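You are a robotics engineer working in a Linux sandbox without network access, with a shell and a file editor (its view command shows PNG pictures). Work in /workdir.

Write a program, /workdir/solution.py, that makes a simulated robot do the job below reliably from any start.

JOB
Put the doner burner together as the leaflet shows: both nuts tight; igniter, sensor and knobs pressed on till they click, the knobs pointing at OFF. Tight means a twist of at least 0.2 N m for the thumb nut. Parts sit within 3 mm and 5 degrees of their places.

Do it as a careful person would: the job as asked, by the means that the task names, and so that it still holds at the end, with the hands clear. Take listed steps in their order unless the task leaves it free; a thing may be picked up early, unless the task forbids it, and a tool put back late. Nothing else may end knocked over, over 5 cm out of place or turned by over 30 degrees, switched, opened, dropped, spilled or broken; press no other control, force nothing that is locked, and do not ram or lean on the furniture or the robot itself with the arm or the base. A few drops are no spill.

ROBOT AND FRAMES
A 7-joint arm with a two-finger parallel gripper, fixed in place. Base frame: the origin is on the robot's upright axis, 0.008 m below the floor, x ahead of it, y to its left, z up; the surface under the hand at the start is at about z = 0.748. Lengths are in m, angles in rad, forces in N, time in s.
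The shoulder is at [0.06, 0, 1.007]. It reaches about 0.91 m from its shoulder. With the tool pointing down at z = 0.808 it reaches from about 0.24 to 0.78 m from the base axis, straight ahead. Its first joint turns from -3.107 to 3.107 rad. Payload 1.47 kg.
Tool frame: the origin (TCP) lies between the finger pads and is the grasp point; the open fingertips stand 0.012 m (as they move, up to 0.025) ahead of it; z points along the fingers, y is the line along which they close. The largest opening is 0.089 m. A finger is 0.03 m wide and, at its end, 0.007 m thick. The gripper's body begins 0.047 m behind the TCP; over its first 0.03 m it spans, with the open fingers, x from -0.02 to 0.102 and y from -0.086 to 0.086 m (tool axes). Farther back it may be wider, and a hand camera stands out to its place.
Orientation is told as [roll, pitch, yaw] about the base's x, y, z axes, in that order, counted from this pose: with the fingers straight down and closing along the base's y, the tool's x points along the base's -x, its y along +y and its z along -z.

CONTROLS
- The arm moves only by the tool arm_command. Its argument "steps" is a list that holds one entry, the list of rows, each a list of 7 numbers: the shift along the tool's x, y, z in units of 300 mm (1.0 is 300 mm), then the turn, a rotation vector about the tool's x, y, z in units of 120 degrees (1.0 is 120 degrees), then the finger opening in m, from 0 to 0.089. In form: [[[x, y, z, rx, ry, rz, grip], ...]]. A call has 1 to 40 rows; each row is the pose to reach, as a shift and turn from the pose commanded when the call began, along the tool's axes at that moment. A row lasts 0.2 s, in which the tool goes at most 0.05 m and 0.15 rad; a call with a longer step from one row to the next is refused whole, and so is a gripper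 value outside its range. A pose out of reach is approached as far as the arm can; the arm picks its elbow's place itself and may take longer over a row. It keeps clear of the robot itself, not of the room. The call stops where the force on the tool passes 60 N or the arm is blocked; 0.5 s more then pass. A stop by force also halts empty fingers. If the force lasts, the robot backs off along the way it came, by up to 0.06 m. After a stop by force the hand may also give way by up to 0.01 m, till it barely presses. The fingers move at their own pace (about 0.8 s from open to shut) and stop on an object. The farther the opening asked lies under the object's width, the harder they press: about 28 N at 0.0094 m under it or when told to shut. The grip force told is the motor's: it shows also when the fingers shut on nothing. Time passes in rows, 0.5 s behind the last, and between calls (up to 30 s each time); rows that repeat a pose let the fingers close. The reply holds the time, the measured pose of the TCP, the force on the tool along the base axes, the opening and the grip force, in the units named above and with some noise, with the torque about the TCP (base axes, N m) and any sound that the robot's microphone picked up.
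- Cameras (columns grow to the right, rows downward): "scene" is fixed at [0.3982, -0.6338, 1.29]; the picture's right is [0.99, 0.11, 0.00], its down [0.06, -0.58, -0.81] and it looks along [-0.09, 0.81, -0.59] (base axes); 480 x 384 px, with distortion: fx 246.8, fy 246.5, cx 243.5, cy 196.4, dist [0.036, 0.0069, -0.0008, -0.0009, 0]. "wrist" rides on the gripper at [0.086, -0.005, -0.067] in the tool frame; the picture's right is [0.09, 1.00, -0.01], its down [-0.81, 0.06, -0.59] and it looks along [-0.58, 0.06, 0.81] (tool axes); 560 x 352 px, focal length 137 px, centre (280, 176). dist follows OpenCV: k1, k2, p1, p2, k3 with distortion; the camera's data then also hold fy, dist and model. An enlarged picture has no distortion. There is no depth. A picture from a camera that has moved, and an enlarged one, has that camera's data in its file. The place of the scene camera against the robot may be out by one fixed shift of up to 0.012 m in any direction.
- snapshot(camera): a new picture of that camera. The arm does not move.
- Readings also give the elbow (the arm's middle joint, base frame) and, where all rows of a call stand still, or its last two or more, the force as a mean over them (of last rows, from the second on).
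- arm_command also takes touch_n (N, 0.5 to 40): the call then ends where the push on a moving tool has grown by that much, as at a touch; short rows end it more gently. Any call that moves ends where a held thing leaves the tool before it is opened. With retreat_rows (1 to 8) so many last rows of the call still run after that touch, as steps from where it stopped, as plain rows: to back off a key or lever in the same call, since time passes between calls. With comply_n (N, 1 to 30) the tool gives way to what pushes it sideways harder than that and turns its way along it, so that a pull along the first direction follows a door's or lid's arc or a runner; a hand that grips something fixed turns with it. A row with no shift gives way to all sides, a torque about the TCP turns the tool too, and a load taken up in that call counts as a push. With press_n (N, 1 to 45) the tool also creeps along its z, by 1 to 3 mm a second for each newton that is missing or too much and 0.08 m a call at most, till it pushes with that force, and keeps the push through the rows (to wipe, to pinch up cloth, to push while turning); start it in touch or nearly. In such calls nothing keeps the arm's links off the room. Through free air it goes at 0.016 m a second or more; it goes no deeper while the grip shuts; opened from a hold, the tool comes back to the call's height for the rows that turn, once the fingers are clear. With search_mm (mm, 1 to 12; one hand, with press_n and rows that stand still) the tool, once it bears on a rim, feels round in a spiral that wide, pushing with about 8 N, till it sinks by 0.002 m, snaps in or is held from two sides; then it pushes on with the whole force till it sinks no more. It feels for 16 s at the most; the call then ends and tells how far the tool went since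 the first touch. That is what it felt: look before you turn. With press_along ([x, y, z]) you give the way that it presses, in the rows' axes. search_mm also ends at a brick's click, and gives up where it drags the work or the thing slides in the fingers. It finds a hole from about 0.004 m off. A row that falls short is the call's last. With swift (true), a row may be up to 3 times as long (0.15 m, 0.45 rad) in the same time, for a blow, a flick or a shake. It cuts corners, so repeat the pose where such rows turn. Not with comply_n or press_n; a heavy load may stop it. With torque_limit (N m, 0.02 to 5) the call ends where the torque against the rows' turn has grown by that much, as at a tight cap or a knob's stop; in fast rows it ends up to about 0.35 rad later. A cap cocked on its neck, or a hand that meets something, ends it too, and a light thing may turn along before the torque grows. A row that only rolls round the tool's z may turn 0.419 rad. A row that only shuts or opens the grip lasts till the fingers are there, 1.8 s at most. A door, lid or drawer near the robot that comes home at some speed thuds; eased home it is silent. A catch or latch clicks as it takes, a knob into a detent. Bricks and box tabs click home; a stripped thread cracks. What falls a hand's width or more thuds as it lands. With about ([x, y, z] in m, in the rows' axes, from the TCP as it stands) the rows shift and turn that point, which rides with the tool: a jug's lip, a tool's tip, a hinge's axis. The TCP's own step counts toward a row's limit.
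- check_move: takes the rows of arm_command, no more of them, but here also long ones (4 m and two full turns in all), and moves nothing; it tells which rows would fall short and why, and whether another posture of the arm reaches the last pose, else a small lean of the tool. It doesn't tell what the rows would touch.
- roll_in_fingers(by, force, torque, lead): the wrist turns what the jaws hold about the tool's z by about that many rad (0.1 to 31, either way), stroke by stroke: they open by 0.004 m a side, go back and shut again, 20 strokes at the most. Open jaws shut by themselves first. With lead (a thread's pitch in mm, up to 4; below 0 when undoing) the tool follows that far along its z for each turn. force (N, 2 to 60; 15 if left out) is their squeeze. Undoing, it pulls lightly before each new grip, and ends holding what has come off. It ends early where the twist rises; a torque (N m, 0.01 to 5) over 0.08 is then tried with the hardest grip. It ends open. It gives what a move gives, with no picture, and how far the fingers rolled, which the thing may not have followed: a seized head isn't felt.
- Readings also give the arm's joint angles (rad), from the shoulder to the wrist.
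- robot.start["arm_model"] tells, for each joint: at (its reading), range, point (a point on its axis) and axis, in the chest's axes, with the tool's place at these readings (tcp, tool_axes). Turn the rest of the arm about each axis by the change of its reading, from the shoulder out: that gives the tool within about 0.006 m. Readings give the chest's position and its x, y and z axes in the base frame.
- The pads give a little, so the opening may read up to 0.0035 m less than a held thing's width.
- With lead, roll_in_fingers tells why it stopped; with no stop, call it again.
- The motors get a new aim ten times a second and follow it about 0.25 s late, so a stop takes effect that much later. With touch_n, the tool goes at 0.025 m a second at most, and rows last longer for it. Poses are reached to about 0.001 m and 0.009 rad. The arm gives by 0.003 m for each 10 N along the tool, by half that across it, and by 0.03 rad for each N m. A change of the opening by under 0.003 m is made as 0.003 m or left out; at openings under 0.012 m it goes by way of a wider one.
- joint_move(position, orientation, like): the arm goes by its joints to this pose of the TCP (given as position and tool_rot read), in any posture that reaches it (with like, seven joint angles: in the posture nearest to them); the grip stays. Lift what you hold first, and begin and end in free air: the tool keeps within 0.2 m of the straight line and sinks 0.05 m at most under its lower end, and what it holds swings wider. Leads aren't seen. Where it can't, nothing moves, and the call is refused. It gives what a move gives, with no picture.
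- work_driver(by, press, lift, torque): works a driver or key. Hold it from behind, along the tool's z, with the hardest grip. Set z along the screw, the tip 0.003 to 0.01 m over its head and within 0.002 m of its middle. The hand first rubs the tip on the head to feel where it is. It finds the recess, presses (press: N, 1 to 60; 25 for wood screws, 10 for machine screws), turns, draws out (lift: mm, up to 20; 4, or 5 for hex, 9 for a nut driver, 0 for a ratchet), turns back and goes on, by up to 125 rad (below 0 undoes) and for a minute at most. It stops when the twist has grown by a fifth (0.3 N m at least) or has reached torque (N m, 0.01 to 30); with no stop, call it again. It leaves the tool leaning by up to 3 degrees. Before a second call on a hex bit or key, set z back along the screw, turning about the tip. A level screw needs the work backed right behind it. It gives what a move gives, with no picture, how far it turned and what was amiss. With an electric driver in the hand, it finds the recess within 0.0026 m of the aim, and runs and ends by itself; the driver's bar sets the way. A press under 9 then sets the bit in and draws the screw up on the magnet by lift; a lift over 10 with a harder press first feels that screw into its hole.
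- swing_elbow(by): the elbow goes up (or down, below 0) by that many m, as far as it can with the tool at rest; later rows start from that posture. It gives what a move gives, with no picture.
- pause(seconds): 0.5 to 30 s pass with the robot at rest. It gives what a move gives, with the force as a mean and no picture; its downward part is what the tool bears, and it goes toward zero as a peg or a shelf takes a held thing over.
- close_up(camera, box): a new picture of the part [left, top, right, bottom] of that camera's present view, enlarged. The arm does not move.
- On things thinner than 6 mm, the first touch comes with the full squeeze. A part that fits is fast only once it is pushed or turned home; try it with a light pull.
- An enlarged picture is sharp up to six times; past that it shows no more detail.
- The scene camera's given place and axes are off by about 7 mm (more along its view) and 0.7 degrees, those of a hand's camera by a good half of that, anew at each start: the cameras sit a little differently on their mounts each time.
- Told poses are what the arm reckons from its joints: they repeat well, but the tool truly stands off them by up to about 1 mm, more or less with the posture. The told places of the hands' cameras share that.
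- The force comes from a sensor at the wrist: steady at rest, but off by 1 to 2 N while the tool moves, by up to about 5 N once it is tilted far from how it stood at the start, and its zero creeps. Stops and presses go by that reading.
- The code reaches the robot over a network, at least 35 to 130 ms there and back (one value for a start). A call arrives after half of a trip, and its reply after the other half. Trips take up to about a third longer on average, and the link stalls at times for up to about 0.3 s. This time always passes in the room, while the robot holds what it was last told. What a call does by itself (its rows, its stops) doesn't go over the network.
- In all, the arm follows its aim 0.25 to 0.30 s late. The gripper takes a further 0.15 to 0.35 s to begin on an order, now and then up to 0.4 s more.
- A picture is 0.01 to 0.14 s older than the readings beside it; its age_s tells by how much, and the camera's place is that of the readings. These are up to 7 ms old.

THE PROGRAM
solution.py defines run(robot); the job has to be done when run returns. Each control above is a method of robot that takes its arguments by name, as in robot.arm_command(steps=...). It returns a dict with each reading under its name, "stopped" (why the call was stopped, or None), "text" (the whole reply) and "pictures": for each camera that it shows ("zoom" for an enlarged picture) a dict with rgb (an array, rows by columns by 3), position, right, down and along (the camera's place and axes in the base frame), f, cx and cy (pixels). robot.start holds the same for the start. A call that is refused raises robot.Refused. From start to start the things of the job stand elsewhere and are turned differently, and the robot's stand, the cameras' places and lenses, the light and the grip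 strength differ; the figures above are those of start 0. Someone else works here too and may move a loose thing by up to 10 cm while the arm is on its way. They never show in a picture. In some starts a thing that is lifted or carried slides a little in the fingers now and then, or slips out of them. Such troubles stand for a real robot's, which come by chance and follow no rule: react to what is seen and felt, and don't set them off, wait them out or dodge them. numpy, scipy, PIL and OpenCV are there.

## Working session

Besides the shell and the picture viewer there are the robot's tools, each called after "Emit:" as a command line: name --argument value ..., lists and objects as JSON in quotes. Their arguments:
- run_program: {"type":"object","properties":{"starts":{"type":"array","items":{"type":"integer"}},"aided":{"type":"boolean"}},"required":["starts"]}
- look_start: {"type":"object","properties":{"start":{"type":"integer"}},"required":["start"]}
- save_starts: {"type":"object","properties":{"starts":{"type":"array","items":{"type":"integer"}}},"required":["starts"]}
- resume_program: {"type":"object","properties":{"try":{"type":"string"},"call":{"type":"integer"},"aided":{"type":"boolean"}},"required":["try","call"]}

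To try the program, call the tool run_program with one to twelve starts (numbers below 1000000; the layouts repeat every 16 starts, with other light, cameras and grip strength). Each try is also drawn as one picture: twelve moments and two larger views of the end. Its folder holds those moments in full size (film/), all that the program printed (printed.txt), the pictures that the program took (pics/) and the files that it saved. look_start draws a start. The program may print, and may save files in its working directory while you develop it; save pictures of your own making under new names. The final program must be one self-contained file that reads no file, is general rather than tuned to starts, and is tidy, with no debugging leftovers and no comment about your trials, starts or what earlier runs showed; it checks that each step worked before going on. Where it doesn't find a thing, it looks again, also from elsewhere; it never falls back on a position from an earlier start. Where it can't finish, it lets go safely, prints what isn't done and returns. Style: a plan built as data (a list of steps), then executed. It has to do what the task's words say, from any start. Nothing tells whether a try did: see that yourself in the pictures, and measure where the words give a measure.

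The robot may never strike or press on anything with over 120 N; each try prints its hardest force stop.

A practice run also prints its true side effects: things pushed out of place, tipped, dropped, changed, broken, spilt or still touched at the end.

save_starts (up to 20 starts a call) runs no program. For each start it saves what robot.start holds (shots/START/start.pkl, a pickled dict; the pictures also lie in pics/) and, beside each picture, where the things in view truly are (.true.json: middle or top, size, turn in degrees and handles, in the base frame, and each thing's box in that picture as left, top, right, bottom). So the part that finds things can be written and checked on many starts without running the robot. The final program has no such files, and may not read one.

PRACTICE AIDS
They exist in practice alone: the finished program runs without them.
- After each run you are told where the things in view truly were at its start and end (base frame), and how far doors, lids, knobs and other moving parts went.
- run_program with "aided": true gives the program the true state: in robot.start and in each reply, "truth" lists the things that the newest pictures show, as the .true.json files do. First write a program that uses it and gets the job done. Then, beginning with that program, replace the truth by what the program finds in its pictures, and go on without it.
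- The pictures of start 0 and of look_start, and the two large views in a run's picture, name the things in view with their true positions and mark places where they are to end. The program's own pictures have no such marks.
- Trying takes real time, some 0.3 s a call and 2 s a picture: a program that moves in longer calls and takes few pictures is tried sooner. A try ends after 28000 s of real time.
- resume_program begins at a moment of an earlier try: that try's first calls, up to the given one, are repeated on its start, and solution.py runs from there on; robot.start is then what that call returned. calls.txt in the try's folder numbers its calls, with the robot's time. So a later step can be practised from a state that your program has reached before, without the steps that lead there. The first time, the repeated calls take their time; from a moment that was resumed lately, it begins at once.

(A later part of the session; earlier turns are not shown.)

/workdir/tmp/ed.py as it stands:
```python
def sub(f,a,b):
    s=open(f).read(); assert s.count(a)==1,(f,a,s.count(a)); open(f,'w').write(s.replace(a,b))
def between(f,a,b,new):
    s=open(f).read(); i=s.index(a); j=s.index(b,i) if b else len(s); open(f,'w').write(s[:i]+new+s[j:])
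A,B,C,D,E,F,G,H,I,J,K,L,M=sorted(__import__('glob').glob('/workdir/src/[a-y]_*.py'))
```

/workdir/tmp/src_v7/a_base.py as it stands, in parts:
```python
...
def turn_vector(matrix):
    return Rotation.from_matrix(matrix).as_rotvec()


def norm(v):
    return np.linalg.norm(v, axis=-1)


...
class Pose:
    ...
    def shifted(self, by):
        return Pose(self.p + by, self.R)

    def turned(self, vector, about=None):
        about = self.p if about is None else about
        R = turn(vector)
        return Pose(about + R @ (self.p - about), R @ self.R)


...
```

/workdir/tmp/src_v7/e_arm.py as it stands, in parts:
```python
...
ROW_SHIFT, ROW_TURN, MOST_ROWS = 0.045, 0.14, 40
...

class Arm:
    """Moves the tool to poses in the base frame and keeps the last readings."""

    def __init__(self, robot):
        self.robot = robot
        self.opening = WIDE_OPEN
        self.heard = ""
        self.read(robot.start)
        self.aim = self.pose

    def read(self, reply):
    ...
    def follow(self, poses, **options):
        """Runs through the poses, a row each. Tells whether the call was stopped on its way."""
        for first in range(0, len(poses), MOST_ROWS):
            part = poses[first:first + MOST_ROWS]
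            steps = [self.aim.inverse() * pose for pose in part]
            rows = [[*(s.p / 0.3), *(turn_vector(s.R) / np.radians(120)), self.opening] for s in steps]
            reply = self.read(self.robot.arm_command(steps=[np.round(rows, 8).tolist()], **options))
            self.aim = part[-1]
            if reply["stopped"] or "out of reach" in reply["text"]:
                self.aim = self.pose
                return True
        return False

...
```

```bash
cd /workdir && cat src/l_fitting.py src/m_run.py src/j_plan.py
```

```text
# ---------------------------------------------------------------- handling the parts

SQUEEZE = 0.0105        # how far under a part's width the fingers are told to go: the full grip
THREAD_PITCH = 0.00125
SEATED, TIGHT = 0.17, (0.21, 0.25, 0.3, 0.34)   # twists in N m


class Handler(Scout):
    """Picks loose parts up and puts them down."""

    def __init__(self, robot):
        super().__init__(robot)
        self.held_width = 0.0
        self.taken_from = None

    def pick(self, part, grasp):
        arm, scene = self.arm, self.scene
        in_hand = grasp.tool.inverse() * part.pose
        clear = UP * (part.top - hand(grasp.tool, grasp.opening).bottom + 0.012)
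        arm.opening = min(grasp.opening, WIDE_OPEN)
        self.fly_over(leaned(grasp.tool.shifted(clear)))
        views, others = [self.eye.close_up(part.middle, 0.04 + 1.5 * part.radius)], scene.things(part)
        if part.kind == "guard":
            seen = fit(views, part, [0, 0.02, 0, 0, 0, 0, 0], others=others, axes=part.pose.R)
        else:
            seen = level_fit(views, part, others)
        if match(views, seen, others) < 0.42 or norm(seen.middle - part.middle) > 0.004:
            raise Trouble(f"the {part.kind} is no longer where it was")
        tool = seen.pose * in_hand.inverse()
        arm.settle(leaned(tool.shifted(clear)))
        scene.balked.append(tool)
        if arm.lower(tool, 0.005) > 0.003:
            raise Trouble(f"the fingers met something on their way to the {part.kind}")
        if abs(arm.grip(grasp.width - SQUEEZE) - grasp.width) > 0.004:
            arm.grip(grasp.opening)
            raise Trouble(f"the fingers did not get hold of the {part.kind}")
        scene.loose.remove(part)
        taken = (arm.pose.inverse() * seen.pose).p
        self.held = part.at(Pose(np.array([taken[0], in_hand.p[1], taken[2]]), in_hand.R))
        self.held_width = grasp.width
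        aside = scene.way_out(seen)
        self.taken_from = seen.pose.shifted(aside)
        if aside.any():
            arm.go(arm.aim.shifted(aside + MM * UP), 0.004)
        arm.go(leaned(arm.aim.shifted(0.02 * UP)), 0.008)
        scene.balked.pop()

    def holding(self):
        return self.held is not None and self.arm.width > self.held_width - 0.005

    def sight_held(self):
        """Checks how the part sits in the fingers."""
        if not self.holding():
            raise Trouble(f"the {self.held.kind} slipped out of the fingers")
        tool = self.arm.pose
        part, = self.carried(tool)
        view = self.eye.close_up(part.middle, 0.03 + 1.5 * part.radius)
        seen = in_fingers(view, part, tool)
        if match([view], seen) > 0.5:
            self.held = seen.at(tool.inverse() * seen.pose)

    def let_go(self, play=0.007):
        """Opens the fingers and lifts them off the part. Gives the part as it was left."""
        arm = self.arm
        part, = self.carried(arm.pose)
        self.held = None
        arm.grip(arm.width + play)
        lift = part.top - hand(arm.pose, arm.width).bottom + 0.01
        arm.move(leaned(arm.aim.shifted(UP * lift)), 0.012)
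        return part

    def set_down(self, spot):
        """Puts the held part on the spot or, failing that, back where it came from."""
        obstacles = self.scene.obstacles()

        def landing():
            _, tool = least_crowded(landings(self.held, self.held_width, spot), self.held_width, obstacles)
            return tool or leaned(self.taken_from * self.held.pose.inverse())

        self.fly_over(landing())
        self.sight_held()
        self.travel(landing().shifted(0.015 * UP))
        self.lay_down(0.018)

    def shift(self, part):
        """Moves a loose part to a free spot, righting it as far as the wrist can."""
        obstacles, spot = self.scene.obstacles(part), self.scene.free_spot(part)
        for holds in (HOLDS[part.kind], off_centre(HOLDS[part.kind])):
            grasp = best_grasp(part, holds, obstacles,
                               lambda held, width: least_crowded(landings(held, width, spot), width, obstacles)[0])
            if grasp:
                self.pick(part, grasp)
                return self.set_down(spot)
        self.drag(part)

    def drag(self, part):
        """Bears lightly on a part with the shut fingers and draws it out of its corner."""
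        arm, scene = self.arm, self.scene
        tool, shift = best_drag(part, scene.obstacles(part))
        if not tool:
            raise Trouble(f"the fingers find no way to the {part.kind}")
        arm.opening = 0.0
        self.travel(tool.shifted(0.012 * UP))
        arm.lower(tool.shifted(UP * (part.middle[2] - part.top)), 0.002)
        arm.move(arm.aim.shifted(shift), 0.002, press_n=5, press_along=(-UP @ arm.aim.R).tolist())
        arm.aim = arm.pose
        arm.move(leaned(arm.aim.shifted(0.02 * UP)), 0.008)
        scene.loose.remove(part)
        scene.loose.insert(0, part.at(part.pose.shifted(shift)))
        self.sight_rest()

    def lay_down(self, depth):
        """Lowers the held part till it is borne, by that depth at most, and leaves it there."""
        arm, scene = self.arm, self.scene
        arm.lower(arm.aim.shifted(-depth * UP), 0.002)
        roomy = scene.obstacles().room(hand(arm.pose, arm.width + 0.02)) > 0.003
        scene.loose.insert(0, self.let_go(0.02) if roomy else self.let_go())

    def free_hand(self):
        """Gets the hand empty and clear of things after a mishap."""
        arm, scene = self.arm, self.scene
        if self.held and not self.holding():
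            dropped, = self.carried(arm.pose)
            self.held = None
            foot = np.append(dropped.middle[:2], max(scene.levels(dropped.middle, 0)))
            scene.loose.insert(0, resting(dropped.kind, scene.scale, dropped.pose.R, foot))
        if not self.held and arm.opening < arm.width - 0.002:
            arm.grip(arm.width + 0.007)
        self.rise(OVER_CASE)
        if self.held:
            self.set_down(scene.free_spot(*self.carried(arm.pose)))
        self.sight_rest()


class Fitter(Handler):
    """Carries out the steps of the plan."""

    def targets(self, step, height):
        case = self.scene.case
        return [Pose(case.out([*step.spot, height]), case.pose.R @ turn_z(angle)) for angle in turns(step.ways)]

    def seating(self, step, held, width, obstacles, strict=True):
        """The cost and the tool pose for putting a part so held into its place."""
        rise = (step.mouth - step.rest + 6) * MM
        more_tilt, slack = (0, 0) if strict else (0.03, 0.002)
        most_tilt = 0.11 * (step.kind in ("tile", "guard")) + more_tilt
        return least_crowded(seatings(held, self.targets(step, step.rest), rise, most_tilt), width, obstacles, slack)

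    def fetch(self, step):
        """Takes the step's part in a hold in which it fits, shifting or righting it first if there is none."""
        holds = [hold for hold in HOLDS[step.kind] if np.isfinite(hold.spare)]
        for _ in range(5):
            part = self.locate(step.kind)
            obstacles = self.scene.obstacles(part)
            grasp = best_grasp(part, holds, obstacles, lambda held, width: self.seating(step, held, width, obstacles)[0],
                               0.55 if step.kind == "tile" else MOST_LEAN)
            if grasp:
                return self.pick(part, grasp)
            self.shift(part)
        raise Trouble(f"the {step.kind} cannot be held so that it fits")

    def hover(self, step, tool_of):
        """Goes over the step's spot and measures the case there; tool_of() gives the pose that is aimed at."""
        for _ in range(3):
            self.fly_over(tool_of(), OVER_CASE)
            if self.sight_case(step):
                return
        raise Trouble("the case cannot be made out")

    def put_in(self, step):
        """Carries the held part to its spot, lowers it in and lets it go."""
        arm, scene = self.arm, self.scene
        depth, near_enough = (np.array([step.mouth, step.caught]) - step.rest) * scene.scale * MM

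        def seat():
            _, tool = self.seating(step, self.held, self.held_width, scene.obstacles(), strict=False)
            if not tool:
                raise Trouble(f"the {step.kind} sits badly in the fingers")
            lowest = self.carried(tool)[0].bottom
            return tool.shifted(UP * max(scene.case.out([0, 0, step.rest])[2] - lowest, 0))

        for searches in (0, 1, 2) if step.kind == "tile" else (2, 2):
            self.hover(step, seat)
            self.sight_held()
            tool = seat()
            arm.settle(tool.shifted(UP * (depth + 0.006)))
            if arm.insert(tool, near_enough, searches) and self.holding():
                left_at = self.let_go().pose
                place = min(self.targets(step, step.rest), key=lambda pose: angle_off(pose, left_at))
                scene.fitted[step] = scene.case.pose.inverse() * place
                return
        raise Trouble(f"the {step.kind} does not go in")

    def check(self, step):
        """Looks whether the part sits at its spot and gives its height in mm. If not, it counts as loose again."""
        scene = self.scene
        views = self.two_views(scene.fitted_part(step))
        self.sight_case(step)
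        guess, place = scene.fitted_part(step), scene.fitted.pop(step)
        grade, seen = scene.recognise(views, guess)
        if grade > FAIR:
            *spot, height = scene.case.into(seen.pose.p)
            askew = min(angle_off(pose, seen.pose) for pose in self.targets(step, height))
            limits = (2.6, 2.5, 0.06) if step.kind == "tile" else (6, 4.5, 0.3)
            if np.all(np.less((norm(np.subtract(spot, step.spot)), height - step.rest, askew), limits)):
                scene.fitted[step] = place
                return height
        scene.loose.insert(0, seen if grade > LIKELY else guess)
        raise Trouble(f"the {step.kind} does not sit in its place")

    def grips_in_place(self, step, hold, height):
        """For each pitch that leaves room, the tool poses round the fitted part, sorted by their roll."""
        obstacles = self.scene.obstacles(step)
        part = self.scene.part(step.kind, self.targets(step, height)[0])
        sunk = UP * (step.home - height) * MM
        for pitch in PITCHES[:15]:
            grasps = [grasp_of(part, hold, about, pitch, -np.inf) for about in hold.turns]
            tools = [g.tool for g in grasps if g and reachable(g.tool)
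                     and obstacles.room(hand(g.tool.shifted(sunk), g.width + 0.01)) > 0.003]
            if tools:
                yield sorted(tools, key=roll)

    def reach_in(self, step, tool, opening):
        """Brings the open fingers down round a part on the case."""
        arm, scene = self.arm, self.scene
        arm.opening, on_case = opening, scene.case.pose.inverse() * tool
        self.hover(step, lambda: scene.case.pose * on_case)
        tool = scene.case.pose * on_case
        arm.settle(leaned(tool.shifted(0.02 * UP)))
        if arm.lower(tool, 0.004) > 0.003:
            raise Trouble(f"the fingers met something on their way to the {step.kind}")

    def back_out(self, opening):
        self.arm.grip(opening)
        self.arm.go(leaned(self.arm.aim.shifted(0.03 * UP)), 0.012)

    def click(self, step, height):
        """Presses the part straight down till it is heard to snap in."""
        arm, hold = self.arm, PRESS_HOLDS[step.kind]
        if "snap" in arm.heard:
            return
        tools = next(self.grips_in_place(step, hold, height), None)
        if not tools:
            raise Trouble(f"the fingers find no way to the {step.kind}")
        width = hold.width * self.scene.scale * MM
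        self.reach_in(step, min(tools, key=strain), width + 0.012)
        arm.grip(width - SQUEEZE)
        arm.push_till_snap()
        self.back_out(width + 0.01)
        if "snap" not in arm.heard:
            raise Trouble(f"the {step.kind} did not click")

    def screw(self, step, height):
        """Runs the nut down stroke by stroke and tightens it."""
        scene, hold = self.scene, HOLDS["nut"][0]
        arcs = (longest_arc(tools) for tools in self.grips_in_place(step, hold, height))
        first, sweep = next((arc for arc in arcs if arc[1] > 1.0), (None, 0))
        if not first:
            raise Trouble("there is no room to turn the nut")
        width, travel = np.array([hold.width, height - step.home]) * scene.scale * MM
        self.reach_in(step, first, width + 0.01)
        strokes = Strokes(self.arm, scene.case.out([*step.spot, 0]), sweep, width, travel)
        most_turn = 2 * np.pi * (travel + 0.005) / THREAD_PITCH
        for _ in range(80):
            if strokes.turn(sweep, SEATED, 0.13) or strokes.turned > most_turn:
                break
        borne = list(takewhile(lambda twist: any([strokes.turn(0.6, twist, 0.03) for _ in range(2)]), TIGHT))
        self.back_out(width + 0.008)
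        if not borne or self.check(step) > step.home + 3.5:
            raise Trouble("the nut is not tight yet")

    def do(self, step):
        if step not in self.scene.fitted:
            self.fetch(step)
            self.arm.heard = ""
            self.put_in(step)
        height = max(self.check(step), step.home)
        if step.finish:
            getattr(self, step.finish)(step, height)


class Strokes:
    """Turns a nut with the fingers, which start round it and may swing by sweep about the stud."""

    def __init__(self, arm, stud, sweep, width, travel):
        self.arm, self.stud, self.sweep, self.width, self.travel = arm, stud, sweep, width, travel
        self.first = arm.aim
        self.angle = self.turned = 0.0

    def tool_at(self, angle, turned):
        sunk = min(turned * THREAD_PITCH / (2 * np.pi), self.travel)
        return self.first.turned(-UP * angle, self.stud).shifted(-UP * sunk)

    def turn(self, length, twist, pace):
        """Makes one stroke. Tells whether the nut bore the twist, which ends it."""
        arm = self.arm
        start = 0.0 if self.angle + min(length, 0.5) > self.sweep else self.angle
        arm.follow([self.tool_at(a, self.turned) for a in steps_to(self.angle, start, ROW_TURN)])
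        unloaded = arm.torque[2]
        if abs(arm.grip(self.width - SQUEEZE) - self.width) > 0.004:
            raise Trouble("the nut is not between the fingers")
        angles = steps_to(start, min(start + length, self.sweep), pace)
        stopped = arm.follow([self.tool_at(a, self.turned + a - start) for a in angles],
                             torque_limit=max(twist + unloaded - arm.torque[2], 0.03))
        borne = stopped and "torque" in str(arm.reply["stopped"])
        self.angle = start + (0.3 - turn_vector(arm.pose.R @ self.tool_at(start, 0).R.T)[2]) % (2 * np.pi) - 0.3
        self.turned += self.angle - start
        arm.grip(self.width + 0.008)
        return borne


def steps_to(start, end, pace):
    return np.linspace(start, end, int(abs(end - start) / pace) + 2)[1:]


def longest_arc(tools):
    """Of tool poses round a nut, sorted by roll: the first of the longest unbroken run, and its angle."""
    gaps = np.flatnonzero(np.diff([roll(tool) for tool in tools]) > 0.4) + 1
    run = max(np.split(np.arange(len(tools)), gaps), key=len)
    run = run[max(0, (len(run) - 17) // 2):][:17]
    return tools[run[0]], (len(run) - 1) * np.pi / 12


# ---------------------------------------------------------------- the job

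def recover(fitter):
    for _ in range(3):
        try:
            return fitter.free_hand()
        except Trouble as trouble:
            print(f"freeing the hand: {trouble}")
    if fitter.held:
        fitter.lay_down(OVER_ALL)


def carry_out(fitter, step):
    for _ in range(8):
        try:
            return fitter.do(step)
        except (Trouble, fitter.arm.robot.Refused) as trouble:
            print(f"{step.name}: {trouble}")
            recover(fitter)
    raise Lost(f"{step.name} failed time and again")


def run(robot):
    fitter, left = Fitter(robot), list(PLAN)
    try:
        fitter.get_bearings()
        while left:
            carry_out(fitter, left[0])
            left.pop(0)
    except (Trouble, Lost, robot.Refused) as reason:
        print(f"Stopped: {reason}. Not done: {', '.join(step.name for step in left)}.")
    if fitter.scene:
        fitter.rise(OVER_ALL)


# ---------------------------------------------------------------- the plan

@dataclass(frozen=True, eq=False)
class Step:
    """One part goes to its spot on the case. Heights are those of its foot over the case's top, in mm."""
    name: str
    kind: str
    spot: tuple
    mouth: float            # where it meets its pocket, socket, stud or stem
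    caught: float           # from where on it can only go further in
    rest: float             # how far it goes in by its own weight
    home: float             # where it ends
    ways: int               # in how many turns about its axis it fits
    finish: str = ""        # "click" or "screw"


PLAN = [
    *(Step(f"tile {n}", "tile", spot, RIM_TOP, 2.3, 0, 0, 2) for n, spot in enumerate(POCKETS, 1)),
    Step("igniter", "igniter", SOCKETS[0], SOCKET_TOP, 8, 3.5, 2, 24, "click"),
    Step("sensor", "sensor", SOCKETS[1], SOCKET_TOP, 8, 3.5, 2, 24, "click"),
    *(Step(f"spacer {n}", "spacer", spot, STUD_TOP, 20, 0, 0, 24) for n, spot in enumerate(STUDS, 1)),
    Step("guard", "guard", (0, STUDS[0][1]), STUD_TOP, 27, 22, 22, 2),
    *(Step(f"nut {n}", "nut", spot, STUD_TOP, 41, 37.5, 30, 24, "screw") for n, spot in enumerate(STUDS, 1)),
    *(Step(f"knob {n}", "knob", spot, STEM_TOP, 10.5, 7, 5.5, 1, "click") for n, spot in enumerate(DIALS, 1)),
]
```

```bash
cd /workdir && cat src/h_scene.py src/k_looking.py
```

```text
# ---------------------------------------------------------------- what is known of the table

LAID_OUT, FALLEN, ASKEW = 1, 2, 3   # the scope of a search: so many groups of TILTS are tried
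TILTS = {
    "tile": [[0], [50], [17, 33, 70, 90]],
    "igniter": [[0], [90], [20, 40, 55, 72, 108, 125, 150]],
    "sensor": [[0], [90], [20, 40, 55, 72, 108, 125, 150]],
    "spacer": [[0], [90], [22, 45, 68]],
    "nut": [[0], [90, 180], [22, 45, 68, 112, 135, 158]],
    "knob": [[0], [130, 180], [22, 45, 70, 95, 155]],
}
REST_SCALES = [0.94, 0.98, 1.02, 1.06]
TOPS = {"board": BOARD_TOP, "case": 0, "tile": 13, "guard": 7}
NUDGES = 0.0035 * np.array([(0, 0, 0), (1, 0, 0), (-1, 0, 0), (0, 1, 0), (0, -1, 0), (0, 0, 1)])
GUARD_LIES = [Pose(np.array([along, 0, rise]) * MM, turn([bank, slope, 0]))
              for along, rise in ((0, 0), (-14, 0), (14, 0), (0, -13), (0, 13), (0, 25))
              for bank, slope in ((0, 0), (0.1, 0), (-0.1, 0), (0, 0.075), (0, -0.075))]
WAISTS = {"igniter": 24, "sensor": 24, "nut": 9}    # turned over about this height they look much the same
FULL_EVIDENCE = {"tile": 0.85, "igniter": 0.72, "sensor": 0.8, "spacer": 0.88, "guard": 0.67, "nut": 0.86, "knob": 0.82}
PLAIN, SURE, LIKELY, FAIR = 0.88, 0.76, 0.6, 0.5    # grades, as shares of the full evidence


def stances(kind, scope):
    spins = turns(8)[:4] if LOOKS[kind].period else [0]
    return [turn([np.radians(tilt), 0, 0]) @ turn_z(spin)
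            for tilt in np.concatenate(TILTS[kind][:scope]) for spin in (spins if tilt % 180 else [0])]


def covers(body, points, margin=0.0):
    """Whether the body, grown by margin (mm), lies over or under the points."""
    return body.hides(points * [1, 1, 0], 1000 * UP, margin)


@dataclass
class Obstacles:
    points: np.ndarray
    table_z: float
    balked: list    # tool poses at which a grasp has failed

    def room(self, body, most=0.02, below=0.0005):
        """The body's distance from whatever stands higher than so far below its lowest point."""
        lowest = body.bottom
        if lowest < self.table_z - 0.001:
            return -1.0
        points = self.points[self.points[:, 2] > lowest - below]
        local, margin = body.into(points), most / MM
        near = ((local > body.shape.cloud.min(0) - margin) & (local < body.shape.cloud.max(0) + margin)).all(1)
        return body.distance(points[near]).min(initial=most)


class Scene:
    def __init__(self, views, table_tone, case):
        self.table_tone, self.case, self.scale = table_tone, case, case.scale
        self.table_z = case.out([0, 0, -CASE_HEIGHT])[2]
        self.sheet = Sheet(views, self.table_z, 0.004)
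        self.inland = self.table_map()
        self.leaflet = find_leaflet(self.sheet, table_tone, case)
        self.board = self.rest = None
        self.board = self.large("board", views, 0, [self.scale])
        self.rest = self.large("rest", views, 0, REST_SCALES)
        self.loose, self.balked = [], []
        self.fitted = {}    # by step: the part's pose in the case's frame

    def table_map(self):
        """How far each cell of the sheet lies inside the table's edge."""
        plain = (norm((self.sheet.tones - self.table_tone)[..., 1:]) < 0.07) & self.sheet.seen
        table = largest_patch(ndimage.binary_opening(plain, iterations=2)).astype(np.uint8)
        cv2.fillConvexPoly(table, cv2.convexHull(cv2.findNonZero(table)), 1)
        return ndimage.distance_transform_edt(table) * self.sheet.cell

    def on_table(self, points, margin=0.005):
        cells = (points - self.sheet.points[0, 0])[..., 1::-1] / self.sheet.cell
        inside = sample(self.inland, cells) > margin
        return inside & ~covers(self.leaflet, points) if self.leaflet else inside

    def part(self, kind, pose):
        return Body(kind, SHAPES[kind], pose, self.scale)

    def fitted_part(self, step):
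        return self.part(step.kind, self.case.pose * self.fitted[step])

    def assembly(self, without=None):
        return [self.fitted_part(step) for step in self.fitted if step is not without]

    def things(self, without=None):
        everything = [self.case, self.leaflet, self.board, self.rest, *self.loose, *self.assembly(without)]
        return [body for body in everything if body is not None and body is not without]

    def all_of(self, kind):
        return [body for body in self.things() if body.kind == kind]

    def obstacles(self, without=None):
        points = np.vstack([body.cloud for body in self.things(without)])
        return Obstacles(points[points[:, 2] > self.table_z + 0.002], self.table_z, self.balked)

    def way_out(self, part):
        """The shortest level shift after which no other loose part hangs over this one."""
        points = np.vstack([np.zeros((0, 3))] + [body.cloud for body in self.loose])
        roof = points[points[:, 2] > part.top - 0.002]
        shifts = (distance * heading(angle) for distance in np.arange(0, 0.04, 0.004) for angle in turns(16))
        return next((shift for shift in shifts if not covers(part, roof - shift, 4).any()), np.zeros(3))

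    def free_spot(self, part):
        """The nearest spot in easy reach with room for the part and for a leaning hand."""
        spots = self.sheet.points[::5, ::5].reshape(-1, 3)
        spots = spots[(np.abs(norm((spots - SHOULDER)[:, :2]) - 0.47) < 0.09) & self.on_table(spots, 0.08)]
        points = self.obstacles(part).points
        gaps = [KDTree(points[points[:, 2] > self.table_z + height, :2]).query(spots[:, :2])[0] - wanted
                for height, wanted in ((0, part.radius + 0.035), (0.025, 0.12))]
        return spots[(norm(spots - part.middle) - [30, 10] @ np.minimum(gaps, 0)).argmin()]

    def levels(self, point, within, scope=FALLEN):
        """The heights of the flat tops within that distance of the point on which a part may lie."""
        round_it = point + within * heading(turns(8))
        bearers = [body for body in self.things() if body.kind in TOPS and (scope > LAID_OUT or body is self.board)]
        heights = [body.out([0, 0, TOPS[body.kind]])[2] for body in bearers if covers(body, round_it).any()]
        if not any(covers(body, round_it).all() for body in (self.board, self.case) if body):
            heights.append(self.table_z)
        return set(np.round(heights, 4))

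    def large(self, kind, views, height, scales):
        def allowed(points):
            taken = [body.distance(points) < 0.02 for body in (self.case, self.board) if body]
            return self.on_table(points, 0.02) & ~np.any(taken, 0)

        score, body = find_large(kind, views, self.table_z + height, self.table_tone, scales, allowed)
        return level_fit(views, body, size=0.03 * (kind != "guard")) if score > 0.15 else None

    def guesses(self, view, kind, scope, near=None, within=np.inf):
        """Likely places of a kind of part in one picture, with their scores, the best first."""
        looks, eye = LOOKS[kind], view.pose.p
        sheet = Sheet([view], self.table_z + 0.012 if near is None else near[2], looks.cell)
        likeness = sheet.likeness(looks, self.table_tone)
        spots = np.flatnonzero(ndimage.uniform_filter(likeness, int(0.7 * SHAPES[kind].width * MM / looks.cell)) > 0.55)
        points = sheet.points.reshape(-1, 3)
        spots = spots[self.on_table(points[spots])]
        if near is not None:
            spots = spots[norm(points[spots] - near) < within]
        for twin in self.all_of(kind):
            spots = spots[norm(points[spots] - sheet.shadow(twin.middle, eye)) > 0.008]
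        groups = np.floor(points[spots, :2] / (30 * looks.cell)) @ [1, 1000]
        found = []
        for group in np.unique(groups):
            some = spots[groups == group]
            foot = points[some].mean(0)
            for level, R in product(self.levels(foot, 0.03, scope), stances(kind, scope)):
                body = resting(kind, self.scale, R, view.onto_level(view.project(foot), level))
                score, body = sheet.best_turn(body, eye, some, likeness)
                if score > 0.25 and level in self.levels(body.middle, 0.012, scope):
                    found.append((score, body))
        return best_first(found)

    def leads(self, kind, views, scope):
        """Roughly fitted parts that the views may show, with their merits, the likeliest first."""
        if kind == "guard":
            found = [(1.0, self.large(kind, views, height * MM, [self.scale]), views)
                     for height in (REST_TOP, CASE_HEIGHT + STEM_TOP)[:scope]]
        else:
            found = [(*guess, [view]) for view in views for guess in self.guesses(view, kind, scope)]
        others = [self.case, *self.all_of(kind)]
        fits = [(score, level_fit(shown_in, guess, others), shown_in)
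                for score, guess, shown_in in best_first(found)[:25 * scope] if guess]
        return best_first((score * match(shown_in, part, others), part) for score, part, shown_in in fits)

    def credible(self, views, part):
        """Whether a part has the colour of its kind and does not stick in something else."""
        looks = LOOKS[part.kind]
        swatches = part.out(looks.swatches)
        tone = [np.median(sample(tones(view, 1), view.project(swatches)), 0) for view in views]
        buried = np.any([body.distance(swatches) < 0 for body in self.things()], 0)
        gap = min([part.bottom - self.table_z] + [twin.distance(part.cloud).min() for twin in self.all_of(part.kind)])
        return looks.likeness(tone - self.table_tone).max() > 0.1 and buried.mean() < 0.4 and gap > -0.0035

    def recognise(self, views, guess):
        """The likeliest part that close views show about where it is guessed to be, with its grade."""
        kind, others = guess.kind, [body for body in self.things() if body is not self.board]
        freedom = [0.01, 0.01, 0.01, 0.3, 0.3, 0.2 * (LOOKS[kind].period > 0), 0]

        def tipped(body, windows=(5, 4, 3, 3, 2, 2, 1.5, 1, 1)):
            return fit(views, body, freedom, windows, others, body.pose.R)

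        def ranked(bodies):
            if kind == "knob":
                bodies = [level_fit(views, pointed(views, b), others) if b.axis[2] > 0.6 else b for b in bodies]
            return best_first((evidence(views, body, others) / FULL_EVIDENCE[kind], body) for body in bodies)

        def best(scored):
            return next((pair for pair in best_first(scored)[:20] if self.credible(views, pair[1])), (0.0, guess))

        starts = [guess.at(guess.pose.shifted(shift)) for shift in NUDGES]
        if kind == "guard":
            starts += [guess.at(guess.pose * lie) for lie in GUARD_LIES]
        else:
            starts += [body for _, body in self.guesses(views[-1], kind, LAID_OUT, guess.middle, 0.03)[:2]]
        flat = ranked([level_fit(views, body, others) for body in starts])
        found = ranked([fitted for _, body in flat[:4] for fitted in (tipped(body), tipped(body, (2, 1.5, 1, 1)))])
        found += [(score + 0.05 * (kind != "guard" and body.axis[2] > 0.9999), body) for score, body in flat]
        for scope, count in (FALLEN, 4), (ASKEW, 8):
            if kind != "guard" and best(found)[0] < PLAIN:
                found += ranked([tipped(body.at(body.pose.shifted(nearer * unit(view.pose.p - body.middle))))
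                                 for view in views
                                 for _, body in self.guesses(view, kind, scope, guess.middle, 0.04 + guess.radius)[:count]
                                 for nearer in (-0.005, 0.003, 0.011)])
        _, part = best(found)
        if kind == "nut" or kind in WAISTS and part.axis[2] < 0.9:
            ways = [part.pose.turned(angle * part.pose.R[:, 0], part.out([0, 0, WAISTS[kind]])) for angle in turns(2)]
            found += ranked([tipped(part.at(pose), (2, 1.5, 1, 0.7)) for pose in ways])
        return best(found)


# ---------------------------------------------------------------- getting about and looking

ROUGH_TABLE_Z = 0.742
SURVEY_RINGS = [(0.33, 1.25, 4), (0.55, 1.2, 5), (0.78, 1.1, 6)]    # distance, half the sweep, pictures
OVER_TABLE, OVER_CASE, OVER_ALL = 0.075, 0.115, 0.3                 # heights to travel at


class Scout:
    """Moves the hand clear of things and keeps the scene up to date."""

    def __init__(self, robot):
        self.arm = Arm(robot)
        self.eye = Eye(self.arm)
        self.scene = None
        self.held = None    # the part in the fingers, in the tool's frame

    def carried(self, tool):
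        """What the fingers hold with the tool at this pose: one part or none."""
        return [self.held.at(tool * self.held.pose)] if self.held else []

    def load(self, tool):
        return [hand(tool, max(self.arm.width, self.arm.opening)), *self.carried(tool)]

    def raised(self, tool, height):
        lowest = min(body.bottom for body in self.load(tool))
        return leaned(tool.shifted(UP * max(0, self.scene.table_z + height - lowest)))

    def rise(self, height):
        self.arm.move(self.raised(self.arm.aim, height), 0.015)

    def free_way(self, goal, least_height):
        """The poses over the tool and over the goal between which nothing is in the way."""
        obstacles = self.scene.obstacles()
        for height in np.arange(least_height, OVER_ALL + 0.02, 0.02):
            start, end = self.raised(self.arm.aim, height), self.raised(goal, height)
            if all(obstacles.room(body, below=0.012) > 0.012
                   for tool in poses_between(start, end, 0.02) for body in self.load(tool)):
                break
        return start, end

    def fly_over(self, goal, least_height=OVER_TABLE):
        """Rises and goes over the goal; if the arm ends in a bad posture, it unfolds and comes again."""
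        arm = self.arm
        for unfolded in (False, True):
            start, end = self.free_way(goal, least_height)
            if norm(start.p - arm.aim.p) > 0.003:
                arm.go(start, 0.025)
            arm.go(end, 0.035 if self.held else ROW_SHIFT)
            if (arm.keep_elbow_up() or unfolded) and norm(arm.pose.p - end.p) < 0.01:
                return
            self.rise(OVER_ALL)
            arm.unfold()
        raise Trouble("the arm does not get there")

    def travel(self, goal):
        self.fly_over(goal)
        if norm(goal.p - self.arm.aim.p) > MM:
            self.arm.go(goal, 0.03)

    def sweep(self, side):
        """Pictures of the whole table within reach."""
        views = []
        for n, (distance, half, count) in enumerate(SURVEY_RINGS):
            for angle in np.linspace(half, -half, count) * (-1) ** n + 0.3 * side:
                target = np.append((SHOULDER + distance * heading(angle))[:2], ROUGH_TABLE_Z)
                self.arm.swing_to(self.eye.viewpoint(target, 0.4, side))
                views.append(self.eye.close_up(target, 0.49, 0.3))
        return views

    def calibrate_on(self, case):
        """Looks at the case from all round to calibrate the camera. Gives the case, or None if it is not one."""
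        arm, eye = self.arm, self.eye
        views, finger_views = [], []
        for distance, side, lean, opening in CALIBRATION_VIEWS:
            arm.opening = opening
            arm.go(eye.viewpoint(case.pose.p, distance, side, lean=lean))
            views.append(eye.close_up(case.pose.p, 0.44, 0.2))
            finger_views.append(eye.finger_view())
        case = eye.calibrate(case, views, finger_views)
        if match(views, case) > 0.5:
            return case
        eye.mount = Pose()
        arm.go(leaned(arm.aim.shifted(0.2 * UP)))
        return None

    def get_bearings(self):
        """Finds the case and takes stock of the parts."""
        self.arm.unfold()
        for side in (0.0, 0.6, -0.6):
            views = self.sweep(side)
            sheet = Sheet(views, ROUGH_TABLE_Z, 0.004)
            ahead = sheet.seen & (norm(sheet.points[..., :2] - [0.55, 0]) < 0.35)
            table_tone = np.median(sheet.tones[ahead], 0) * [0, 1, 1]
            score, case = find_large("case", views, ROUGH_TABLE_Z, table_tone, [0.97, 1.03],
                                     lambda points: norm((points - SHOULDER)[..., :2]) < 0.85)
            case = self.calibrate_on(case) if score > 0.3 else None
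            if case:
                break
        else:
            raise Lost("the burner case was not found")
        for view in views:
            view.pose = view.told * self.eye.mount
        self.scene = Scene(views, table_tone, case)
        for kind in ("guard", "tile", "knob", "spacer", "nut", "sensor", "igniter"):
            self.take_stock(kind, views, LAID_OUT, trust=0.62)

    def take_stock(self, kind, views, scope=FALLEN, trust=np.inf, doubtful=()):
        """Follows up the likeliest places in the views till no part of the kind is missing."""
        scene, doubtful = self.scene, list(doubtful)

        def wanted(part, tried=()):
            known = scene.all_of(kind)
            return len(known) < sum(step.kind == kind for step in PLAN) and all(
                norm((part.middle - body.middle)[:2]) > min(0.9 * part.radius, 0.03) for body in [*known, *tried])

        tried = []
        for merit, guess in scene.leads(kind, views, scope):
            if wanted(guess, tried) and len(tried) < 6:
                grade, part = scene.recognise(self.two_views(guess), guess) if merit < trust else (PLAIN, guess)
                if grade > SURE:
                    scene.loose.append(part)
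                else:
                    tried.append(guess)
                    doubtful.append((grade, part))
        for grade, part in best_first(doubtful):
            if grade > LIKELY and wanted(part):
                scene.loose.append(part)

    def viewpoints(self, body):
        """Pairs of tool poses that show the body from two sides, the best pair first."""
        eye, along = self.eye, body.pose.R[:, 0]
        for further, side in product((0, 0.06, 0.15), (0, 0.8, -0.8, 1.6, -1.6)):
            if body.kind == "guard":
                across = wrap(2 * (bearing(along) - bearing(body.middle - SHOULDER)) + np.pi) / 2
                yield [eye.viewpoint(body.middle + shift * along, 0.22 + further, across + side / 3)
                       for shift in (-0.1, 0.1)]
            else:
                yield [eye.viewpoint(body.middle, 0.17 + 0.7 * body.radius + further, side + split, UNDER_FINGERS)
                       for split in (-0.8, 0.8)]

    def two_views(self, body):
        """Close-ups of the body's place from two sides."""
        obstacles = self.scene.obstacles()

        def faults(tools):
            return sum(2 * (obstacles.room(hand(tool, WIDE_OPEN), below=0.015) <= 0.015) + (not reachable(tool))
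                       for tool in tools)

        span = (0.48, 0.2) if body.kind == "guard" else (0.07 + 1.3 * body.radius,)
        views = []
        for tool in min(self.viewpoints(body), key=faults):
            self.travel(tool)
            views.append(self.eye.close_up(body.middle, *span))
        return views

    def look_round(self, point, span):
        """A wide picture from over a point of the table."""
        point = np.append(point[:2], self.scene.table_z + 0.015)
        self.travel(self.eye.viewpoint(point, 0.38))
        return [self.eye.close_up(point, span, 0.3)]

    def locate(self, kind):
        """A loose part of the kind, freshly measured. What is not where it was is searched for."""
        scene = self.scene
        for side in (0.0, 0.7, -0.7, None):
            known = [body for body in scene.loose if body.kind == kind]
            for guess in sorted(known, key=lambda body: not covers(scene.case, body.middle)):
                count = len(scene.loose)
                views = self.two_views(guess)
                scene.loose.remove(guess)
                grade, part = scene.recognise(views, guess)
                if grade > SURE:
                    scene.loose.append(part)
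                else:
                    views = self.look_round(guess.middle, 0.45 + 2 * guess.radius)
                    self.take_stock(kind, views, doubtful=[(grade, part)])
                if len(scene.loose) >= count:
                    return scene.loose[-1]
            if side is not None:
                self.rise(OVER_ALL)
                self.take_stock(kind, self.sweep(side))
        raise Lost(f"no {kind} was found")

    def sight_rest(self):
        """Finds the guard's rest afresh; it is light and easily knocked aside."""
        scene = self.scene
        if scene.rest:
            views = self.look_round(scene.rest.middle, 0.45)
            rest = scene.large("rest", views, 0, REST_SCALES)
            if rest and match(views, rest) > 0.4:
                scene.rest = rest

    def sight_case(self, step):
        """Measures the case afresh from over a step's spot. If it is far off, finds it again and says False."""
        scene = self.scene
        others = scene.assembly() + self.carried(self.arm.pose)
        views = [self.eye.close_up(scene.case.out([*step.spot, 0]), 0.3, 0.16)]
        case = fit(views, scene.case, [0.01, 0.01, 0, 0, 0, 0.03, 0], (4, 3, 2, 1.5, 1, 1), others)
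        if match(views, case, others) > 0.45:
            scene.case = case
            return True
        views = self.look_round(scene.case.middle, 0.7)
        others = scene.assembly() + self.carried(self.arm.pose)
        _, found = find_large("case", views, scene.table_z, scene.table_tone, [scene.scale], scene.on_table)
        fits = [level_fit(views, body, others) for body in (scene.case, found) if body]
        _, scene.case = best_match(views, fits, others)
        return False
```

```bash
cd /workdir && cat src/dbg.py src/tight.py src/drop.py; cat sm
```

```text
# ---- development only
import pickle, time
np.set_printoptions(precision=4,suppress=True,linewidth=200)
_L=open('log.txt','w')
def log(*a): _L.write(' '.join(map(str,a))+'\n'); _L.flush()
_SKIP=('time_s','position','tool_rot','ft_force','ft_torque','grip_width','gripper_force','joint angles','elbow','joints allow','chest','mean force','taken')
_read=Arm.read
def _rd(s,r):
    import sys
    _read(s,r); ex=[l.split('; the commanded')[0].replace('the force on the tool changed by as much as was asked','TOUCH') for l in r['text'].split('\n') if not l.startswith(_SKIP)]
    f=sys._getframe(1); st=[]
    while f and f.f_code.co_name!='run':
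        if f.f_code.co_name not in('follow','w','call','move'): st.append(f.f_code.co_name)
        f=f.f_back
    y,l=yaw_and_lean(s.pose.R); q=r['joint angles']
    log('  t%.1f'%r['time_s'],'<'.join(st[:2]),s.pose.p,'y%.2f l%.2f q3 %.2f q7 %.2f'%(y,norm(l),q[2],q[6]),'F',s.force.round(1),'T',s.torque,'w%.1f %.0f'%(s.width*1000,r['gripper_force']),*ex)
    return r
Arm.read=_rd
VIEWS=[]; TRUTH={}
_cu=Eye.close_up
def _close(s,*a,**k):
    import sys
    v=_cu(s,*a,**k); v.n=len(VIEWS)
    VIEWS.append(1)
    with open('views.pkl','ab') as f: pickle.dump(dict(n=v.n,by=sys._getframe(1).f_code.co_name,t=s.arm.reply['time_s'],png=cv2.imencode('.png',v.rgb.astype('u1'))[1],f=v.f,c=v.centre+0.5,p=v.told.p,R=v.told.R,mount=(s.mount.p,s.mount.R),tool=(s.arm.pose.p,s.arm.pose.R),w=s.arm.width,truth=TRUTH.get('last')),f)
    return v
Eye.close_up=_close
class Spy:
    def __init__(s,r): s._r=r
    def __getattr__(s,n):
        f=getattr(s._r,n)
        if n not in('close_up','snapshot'): return f
        def w(**k):
            r=f(**k); TRUTH['last']=r.get('truth'); return r
        return w

def print(*a): log('PRINT',*a)
def _d(b):
    return None if b is None else '%s%s yaw%.0f tilt%.0f'%(b.kind,b.middle,np.degrees(bearing(b.pose.R[:,0])),np.degrees(angle_between(b.axis,UP)))
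_NM={'tile':'burner tile','spacer':'spacer','nut':'thumb nut','knob':'gas knob','igniter':'spark igniter','sensor':'flame sensor','guard':'burner guard','case':'burner case'}
def _t(b):
    T=[t for t in TRUTH.get('last') or [] if t['name']==_NM.get(b.kind)]
    if not T: return ''
    t=min(T,key=lambda t:norm(t['centre']-b.middle)); return 'TRUE d%s yaw%d tilt%d'%(((t['centre']-b.middle)*1000).round(1),t['yaw'],t['tilt'])
_match=match
def match(views,body,others=()):
    import sys
    m=_match(views,body,others); f=sys._getframe(1)
    if f.f_code.co_name[0]!='<' and f.f_code.co_name not in('merit','recognise'): log('    match',f.f_code.co_name,'v%s'%[v.n for v in views][-2:],'%.2f'%m,_d(body),_t(body))
    return m
def _wrap(cls,name,pre=None,post=None):
    f=getattr(cls,name)
    def w(s,*a,**k):
        if pre: log(*pre(s,*a,**k))
        r=f(s,*a,**k)
        if post: log(*post(s,r,*a,**k))
        return r
    setattr(cls,name,w)
_T0=time.process_time()
_wrap(Fitter,'do',lambda s,st:('STEP',st.name,'cpu%.0f'%(time.process_time()-_T0)))
_wrap(Scene,'recognise',None,lambda s,r,V,g:('  RECOG',{'check':'check'}.get(__import__('sys')._getframe(2).f_code.co_name,'inspect'),'v%s'%[v.n for v in V],_d(g),'->',_d(r[1]),'%.2f'%r[0],_t(r[1])))
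_wrap(Fitter,'check',None,lambda s,r,st:('  CHECKED',st.name,'%.1f'%r))
_wrap(Strokes,'turn',None,lambda s,r,l,tw,p:('  TWIST' if tw>0.2 else '  stroke',tw,r,'%.1f'%s.turned))
_wrap(Fitter,'pick',lambda s,p,g:('  PICK',_d(p),'lean%.0f roll%.1f play%.0f'%(np.degrees(angle_between(-UP,g.tool.R[:,2])),roll(g.tool),1000*(g.opening-g.width))))
_wrap(Fitter,'set_down',lambda s,*a:('  SETDOWN',s.held.kind))
_run=run
def run(robot):
    import traceback
    try: _run(Spy(robot))
    except Exception: log('CRASH',traceback.format_exc())
    log('END')
_wrap(Fitter,'drag',lambda s,p:('PRINT DRAG',_d(p)))
_wrap(Fitter,'sight_rest',None,lambda s,r:('  REST',_d(s.scene.rest),[(t['centre'],t['yaw']) for t in TRUTH.get('last') or [] if t['name']=='guard rest']))


# ---- development only: leaves parts tight against things, to practise the recovery
_rng=np.random.default_rng(); _dropped=set()
_put=Fitter.put_in
def _put_in(s,step):
    if step not in _dropped:
        _dropped.add(step); arm=s.arm; sc=s.scene; ob=sc.obstacles()
        now,=s.carried(arm.pose)
        for _ in range(3000):
            if step.kind=='guard':
                p=sc.case.out([_rng.uniform(-40,40),-74-28-_rng.uniform(8,16),0])
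                dy=wrap(2*(bearing(sc.case.pose.R[:,0])-bearing(now.pose.R[:,0])))/2+_rng.uniform(-.02,.02)
                p[2]=sc.table_z; break
            p=sc.case.pose.out([_rng.uniform(-.25,.25),_rng.uniform(-.12,.05),0]); p[2]=max(sc.levels(p,0)); dy=0
            part=resting(step.kind,sc.scale,now.pose.R,p)
            if p[2]<sc.table_z+0.02 and 0.001<ob.room(part,below=-0.002)<0.004 and norm((p-SHOULDER)[:2])<0.7: break
        part=resting(step.kind,sc.scale,turn_z(dy)@now.pose.R,p); tool=part.pose*s.held.pose.inverse()
        tool=tool.shifted(0.016*UP)
        while ob.room(hand(tool,s.held_width+0.008))<0.003: tool=tool.shifted(0.004*UP)
        s.travel(leaned(tool)); w=arm.opening; arm.grip(arm.width+0.007); log('PRINT DROP',step.name,arm.pose.p,'h%.0f'%((arm.pose.p[2]-sc.table_z)*1000))
        s.held=None; sc.loose.insert(0,part); arm.move(arm.aim.shifted(0.04*UP)); raise Trouble('dropped')
    _put(s,step)
Fitter.put_in=_put_in
Fitter.screw=lambda *a:None
PLAN_ALL=PLAN
_co=carry_out
def carry_out(f,step):
    import traceback
    if step.name not in ('tile 1','sensor','spacer 1','spacer 2','guard','nut 1','knob 1'): return
    try: _co(f,step)
    except Lost as e: log('PRINT FAILED',step.name,e)
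    except Exception: log('CRASH',traceback.format_exc())


# ---- development only: lets each part fall once on its way, to practise the recovery
_rng=np.random.default_rng(); _dropped=set()
_put=Fitter.put_in
def _put_in(s,step):
    if step not in _dropped and step.kind in DROP_KINDS and step.name not in ('tile 2','tile 3'):
        _dropped.add(step); arm=s.arm
        tool=s.seating(step,s.held,s.held_width,s.scene.obstacles(),False)[1]
        a,b=s.free_way(tool,OVER_CASE); up,on=poses_between(arm.aim,a,0.025),poses_between(a,b,0.035); P=up+on
        i=_rng.integers(len(up)) if _rng.random()<0.4 else len(up)+_rng.integers(max(1,len(on)-2))
        arm.follow(P[:i]); w=arm.opening; arm.opening=arm.width+0.006; arm.follow(P[i:i+2]); log('PRINT DROP',step.name,arm.pose.p,'h%.0f'%((arm.pose.p[2]-s.scene.table_z)*1000))
        arm.grip(w); raise Trouble('dropped')
    _put(s,step)
Fitter.put_in=_put_in
Fitter.screw=lambda *a:None
DROP_KINDS=set(HOLDS)
_co=carry_out
def carry_out(f,step):
    import traceback
    try: _co(f,step)
    except Lost as e: log('PRINT FAILED',step.name,e)
    except Exception: log('CRASH',traceback.format_exc())
#!/bin/sh
# summary of a run number
for d in /workdir/runs/$1_start*; do echo "== $d $(grep -c STEP $d/log.txt) steps"; grep -E "PRINT|CRASH|SETDOWN|Error|line [0-9]+" $d/log.txt | cut -c1-220; grep TWIST $d/log.txt | awk '{printf "%s", substr($3,1,1)} END {print ""}'; done
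```

```bash
cd /workdir && python3 - <<'E'
exec(open('/workdir/tmp/ed.py').read())
sub('src/e_arm.py','''class Arm:
''','''def in_rows(start, poses):
    """The poses, with more put in wherever a step is longer than a row may be."""
    for pose in poses:
        shift, twist = pose.p - start.p, turn_vector(pose.R @ start.R.T)
        n = int(0.95 * max(norm(shift) / ROW_SHIFT, norm(twist) / ROW_TURN)) + 1
        yield from (start.shifted(t * shift).turned(t * twist) for t in np.arange(1, n + 1) / n)
        start = pose


class Arm:
''')
sub('src/e_arm.py','''        for first in range(0, len(poses), MOST_ROWS):''','''        poses = list(in_rows(self.aim, poses))
        for first in range(0, len(poses), MOST_ROWS):''')
E
ls runs | grep 034; ./sm 034 | cut -c1-160 | uniq -c | head -120
```

```text
034_start78
034_start79
034_start80
034_start81
034_start83
034_start84
      1 == /workdir/runs/034_start78 17 steps
      1   SETDOWN tile
      1 PRINT DROP tile 1 [0.5427 0.2772 0.798 ] h54
      1 PRINT tile 1: dropped
      1   SETDOWN tile
      1 PRINT DROP sensor [0.644  0.0778 0.818 ] h74
      1 PRINT sensor: dropped
      1 PRINT DROP spacer 1 [0.5997 0.2113 0.8198] h76
      1 PRINT spacer 1: dropped
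      1   SETDOWN spacer
      1 PRINT spacer 2: the fingers did not get hold of the spacer
      1 PRINT DROP spacer 2 [0.6417 0.0654 0.8168] h73
      1 PRINT spacer 2: dropped
      1   SETDOWN spacer
      1 PRINT DROP guard [0.5835 0.1568 0.8116] h67
      1 PRINT guard: dropped
      1 PRINT DRAG guard[0.5862 0.1588 0.7481] yaw106 tilt0
      1 PRINT DRAG guard[0.5731 0.1453 0.7484] yaw106 tilt0
      1 PRINT guard: the fingers met something on their way to the guard
      1 PRINT DROP nut 1 [0.6217 0.3615 0.8234] h79
      1 PRINT nut 1: dropped
      2   SETDOWN nut
      1 PRINT DROP knob 1 [ 0.7397 -0.0339  0.803 ] h59
      1 PRINT knob 1: dropped
      1 PRINT knob 1: the fingers met something on their way to the knob
      1 
      1 == /workdir/runs/034_start79 24 steps
      1 PRINT DROP tile 1 [0.6873 0.1594 0.7807] h45
      1 PRINT tile 1: dropped
      1 PRINT DROP sensor [ 0.6413 -0.2108  0.8061] h70
      1 PRINT sensor: dropped
      1   SETDOWN sensor
      1 PRINT DROP spacer 1 [0.5894 0.0916 0.8088] h73
      1 PRINT spacer 1: dropped
      1 PRINT DRAG spacer[0.5868 0.111  0.7438] yaw-14 tilt90
      1 PRINT spacer 1: the fingers find no way to the spacer
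      1 PRINT DRAG spacer[0.5871 0.1111 0.7447] yaw165 tilt91
      1 PRINT spacer 2: the fingers find no way to the spacer
      1 PRINT DRAG spacer[0.587  0.1111 0.7446] yaw166 tilt92
      1 PRINT spacer 2: the fingers find no way to the spacer
      1 PRINT DRAG spacer[0.5869 0.111  0.7446] yaw165 tilt92
      1 PRINT spacer 2: the fingers find no way to the spacer
      1 PRINT DRAG spacer[0.5867 0.1109 0.744 ] yaw166 tilt91
      1 PRINT spacer 2: the fingers find no way to the spacer
      1 PRINT DRAG spacer[0.587  0.1113 0.7446] yaw165 tilt91
      1 PRINT spacer 2: the fingers find no way to the spacer
      1 PRINT DRAG spacer[0.5869 0.111  0.7441] yaw166 tilt91
      1 PRINT spacer 2: the fingers find no way to the spacer
      1 PRINT DRAG spacer[0.587  0.111  0.7441] yaw166 tilt91
      1 PRINT spacer 2: the fingers find no way to the spacer
      1 PRINT DRAG spacer[0.5871 0.1113 0.745 ] yaw166 tilt93
      1 PRINT spacer 2: the fingers find no way to the spacer
      1 PRINT FAILED spacer 2 spacer 2 failed time and again
      1 PRINT DROP guard [ 0.5977 -0.1034  0.8004] h65
      1 PRINT guard: dropped
      1 PRINT DRAG guard[ 0.5958 -0.1051  0.7471] yaw98 tilt15
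      1 PRINT DRAG guard[ 0.5721 -0.1054  0.7474] yaw98 tilt15
      1 PRINT DRAG guard[ 0.5727 -0.1282  0.7472] yaw101 tilt15
      1 PRINT DRAG guard[ 0.5721 -0.103   0.7471] yaw101 tilt15
      1 PRINT DRAG guard[ 0.5715 -0.1275  0.7472] yaw101 tilt15
      1 PRINT guard: the guard cannot be held so that it fits
      1 PRINT DRAG guard[ 0.5695 -0.1027  0.7471] yaw101 tilt15
      1 PRINT DRAG guard[ 0.5777 -0.1248  0.7471] yaw101 tilt15
      1 PRINT DRAG guard[ 0.5668 -0.1019  0.7472] yaw101 tilt15
      1 PRINT DRAG guard[ 0.5754 -0.1242  0.7471] yaw101 tilt15
      1 PRINT DRAG guard[ 0.5758 -0.0998  0.7469] yaw101 tilt15
      1 PRINT guard: the guard cannot be held so that it fits
      1 PRINT DRAG guard[ 0.5787 -0.119   0.7397] yaw102 tilt2
      1 PRINT DROP nut 1 [ 0.7031 -0.2722  0.7922] h56
      1 PRINT nut 1: dropped
      1 PRINT nut 1: the arm was stopped (stopped in row 3: the held thing left the tool; the commanded pose is now the measured one)
      1   SETDOWN nut
      1 PRINT DROP knob 1 [0.5604 0.086  0.7897] h54
      1 PRINT knob 1: dropped
      1 
      1 == /workdir/runs/034_start80 20 steps
      1 PRINT DROP tile 1 [ 0.5276 -0.1096  0.7913] h44
      1 PRINT tile 1: dropped
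      1 PRINT DROP sensor [ 0.5473 -0.0534  0.8167] h70
      1 PRINT sensor: dropped
      1 PRINT DRAG sensor[ 0.5409 -0.0318  0.7528] yaw-167 tilt91
      1 PRINT sensor: the fingers met something on their way to the sensor
      1 PRINT DRAG sensor[ 0.5355 -0.0524  0.752 ] yaw-167 tilt90
      3 PRINT sensor: the fingers met something on their way to the sensor
      1 PRINT sensor: the arm was stopped (stopped in row 3: the force on the tool passed its limit at 60 N (the readings are from after the stop); the commanded pose i
      2 PRINT sensor: the fingers met something on their way to the sensor
      1 PRINT FAILED sensor sensor failed time and again
      1 PRINT DROP spacer 1 [0.7045 0.2557 0.8568] h110
      1 PRINT spacer 1: dropped
      1 PRINT DROP spacer 2 [ 0.5133 -0.1004  0.796 ] h49
      1 PRINT spacer 2: dropped
      1   SETDOWN spacer
      1 PRINT DROP guard [0.5394 0.1059 0.8104] h63
      1 PRINT guard: dropped
      1 PRINT DRAG guard[0.5438 0.1059 0.755 ] yaw82 tilt4
      1 PRINT DROP nut 1 [ 0.5437 -0.0228  0.8158] h69
      1 PRINT nut 1: dropped
      1   SETDOWN nut
      1 PRINT DROP knob 1 [0.5512 0.0417 0.8257] h79
      1 PRINT knob 1: dropped
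      1   SETDOWN knob
      1 
      1 == /workdir/runs/034_start81 20 steps
      1 PRINT DROP tile 1 [0.5321 0.414  0.7889] h53
      1 PRINT tile 1: dropped
      1 PRINT DROP sensor [0.5379 0.2528 0.7926] h57
      1 PRINT sensor: dropped
      1 PRINT DROP spacer 1 [0.5806 0.2418 0.8122] h77
      1 PRINT spacer 1: dropped
      1   SETDOWN spacer
      1 PRINT DROP spacer 2 [0.565  0.1347 0.7827] h47
      1 PRINT spacer 2: dropped
      1   SETDOWN spacer
      1 PRINT DROP guard [0.5448 0.3554 0.7916] h56
      1 PRINT guard: dropped
      1 PRINT DRAG guard[0.5466 0.3583 0.7475] yaw95 tilt17
      1 PRINT DRAG guard[0.5226 0.3672 0.7477] yaw95 tilt17
      1 PRINT DRAG guard[0.5214 0.3909 0.7475] yaw95 tilt17
      1 PRINT DRAG guard[0.5204 0.4156 0.7475] yaw95 tilt17
      1 PRINT DRAG guard[0.5201 0.4394 0.7477] yaw95 tilt17
```

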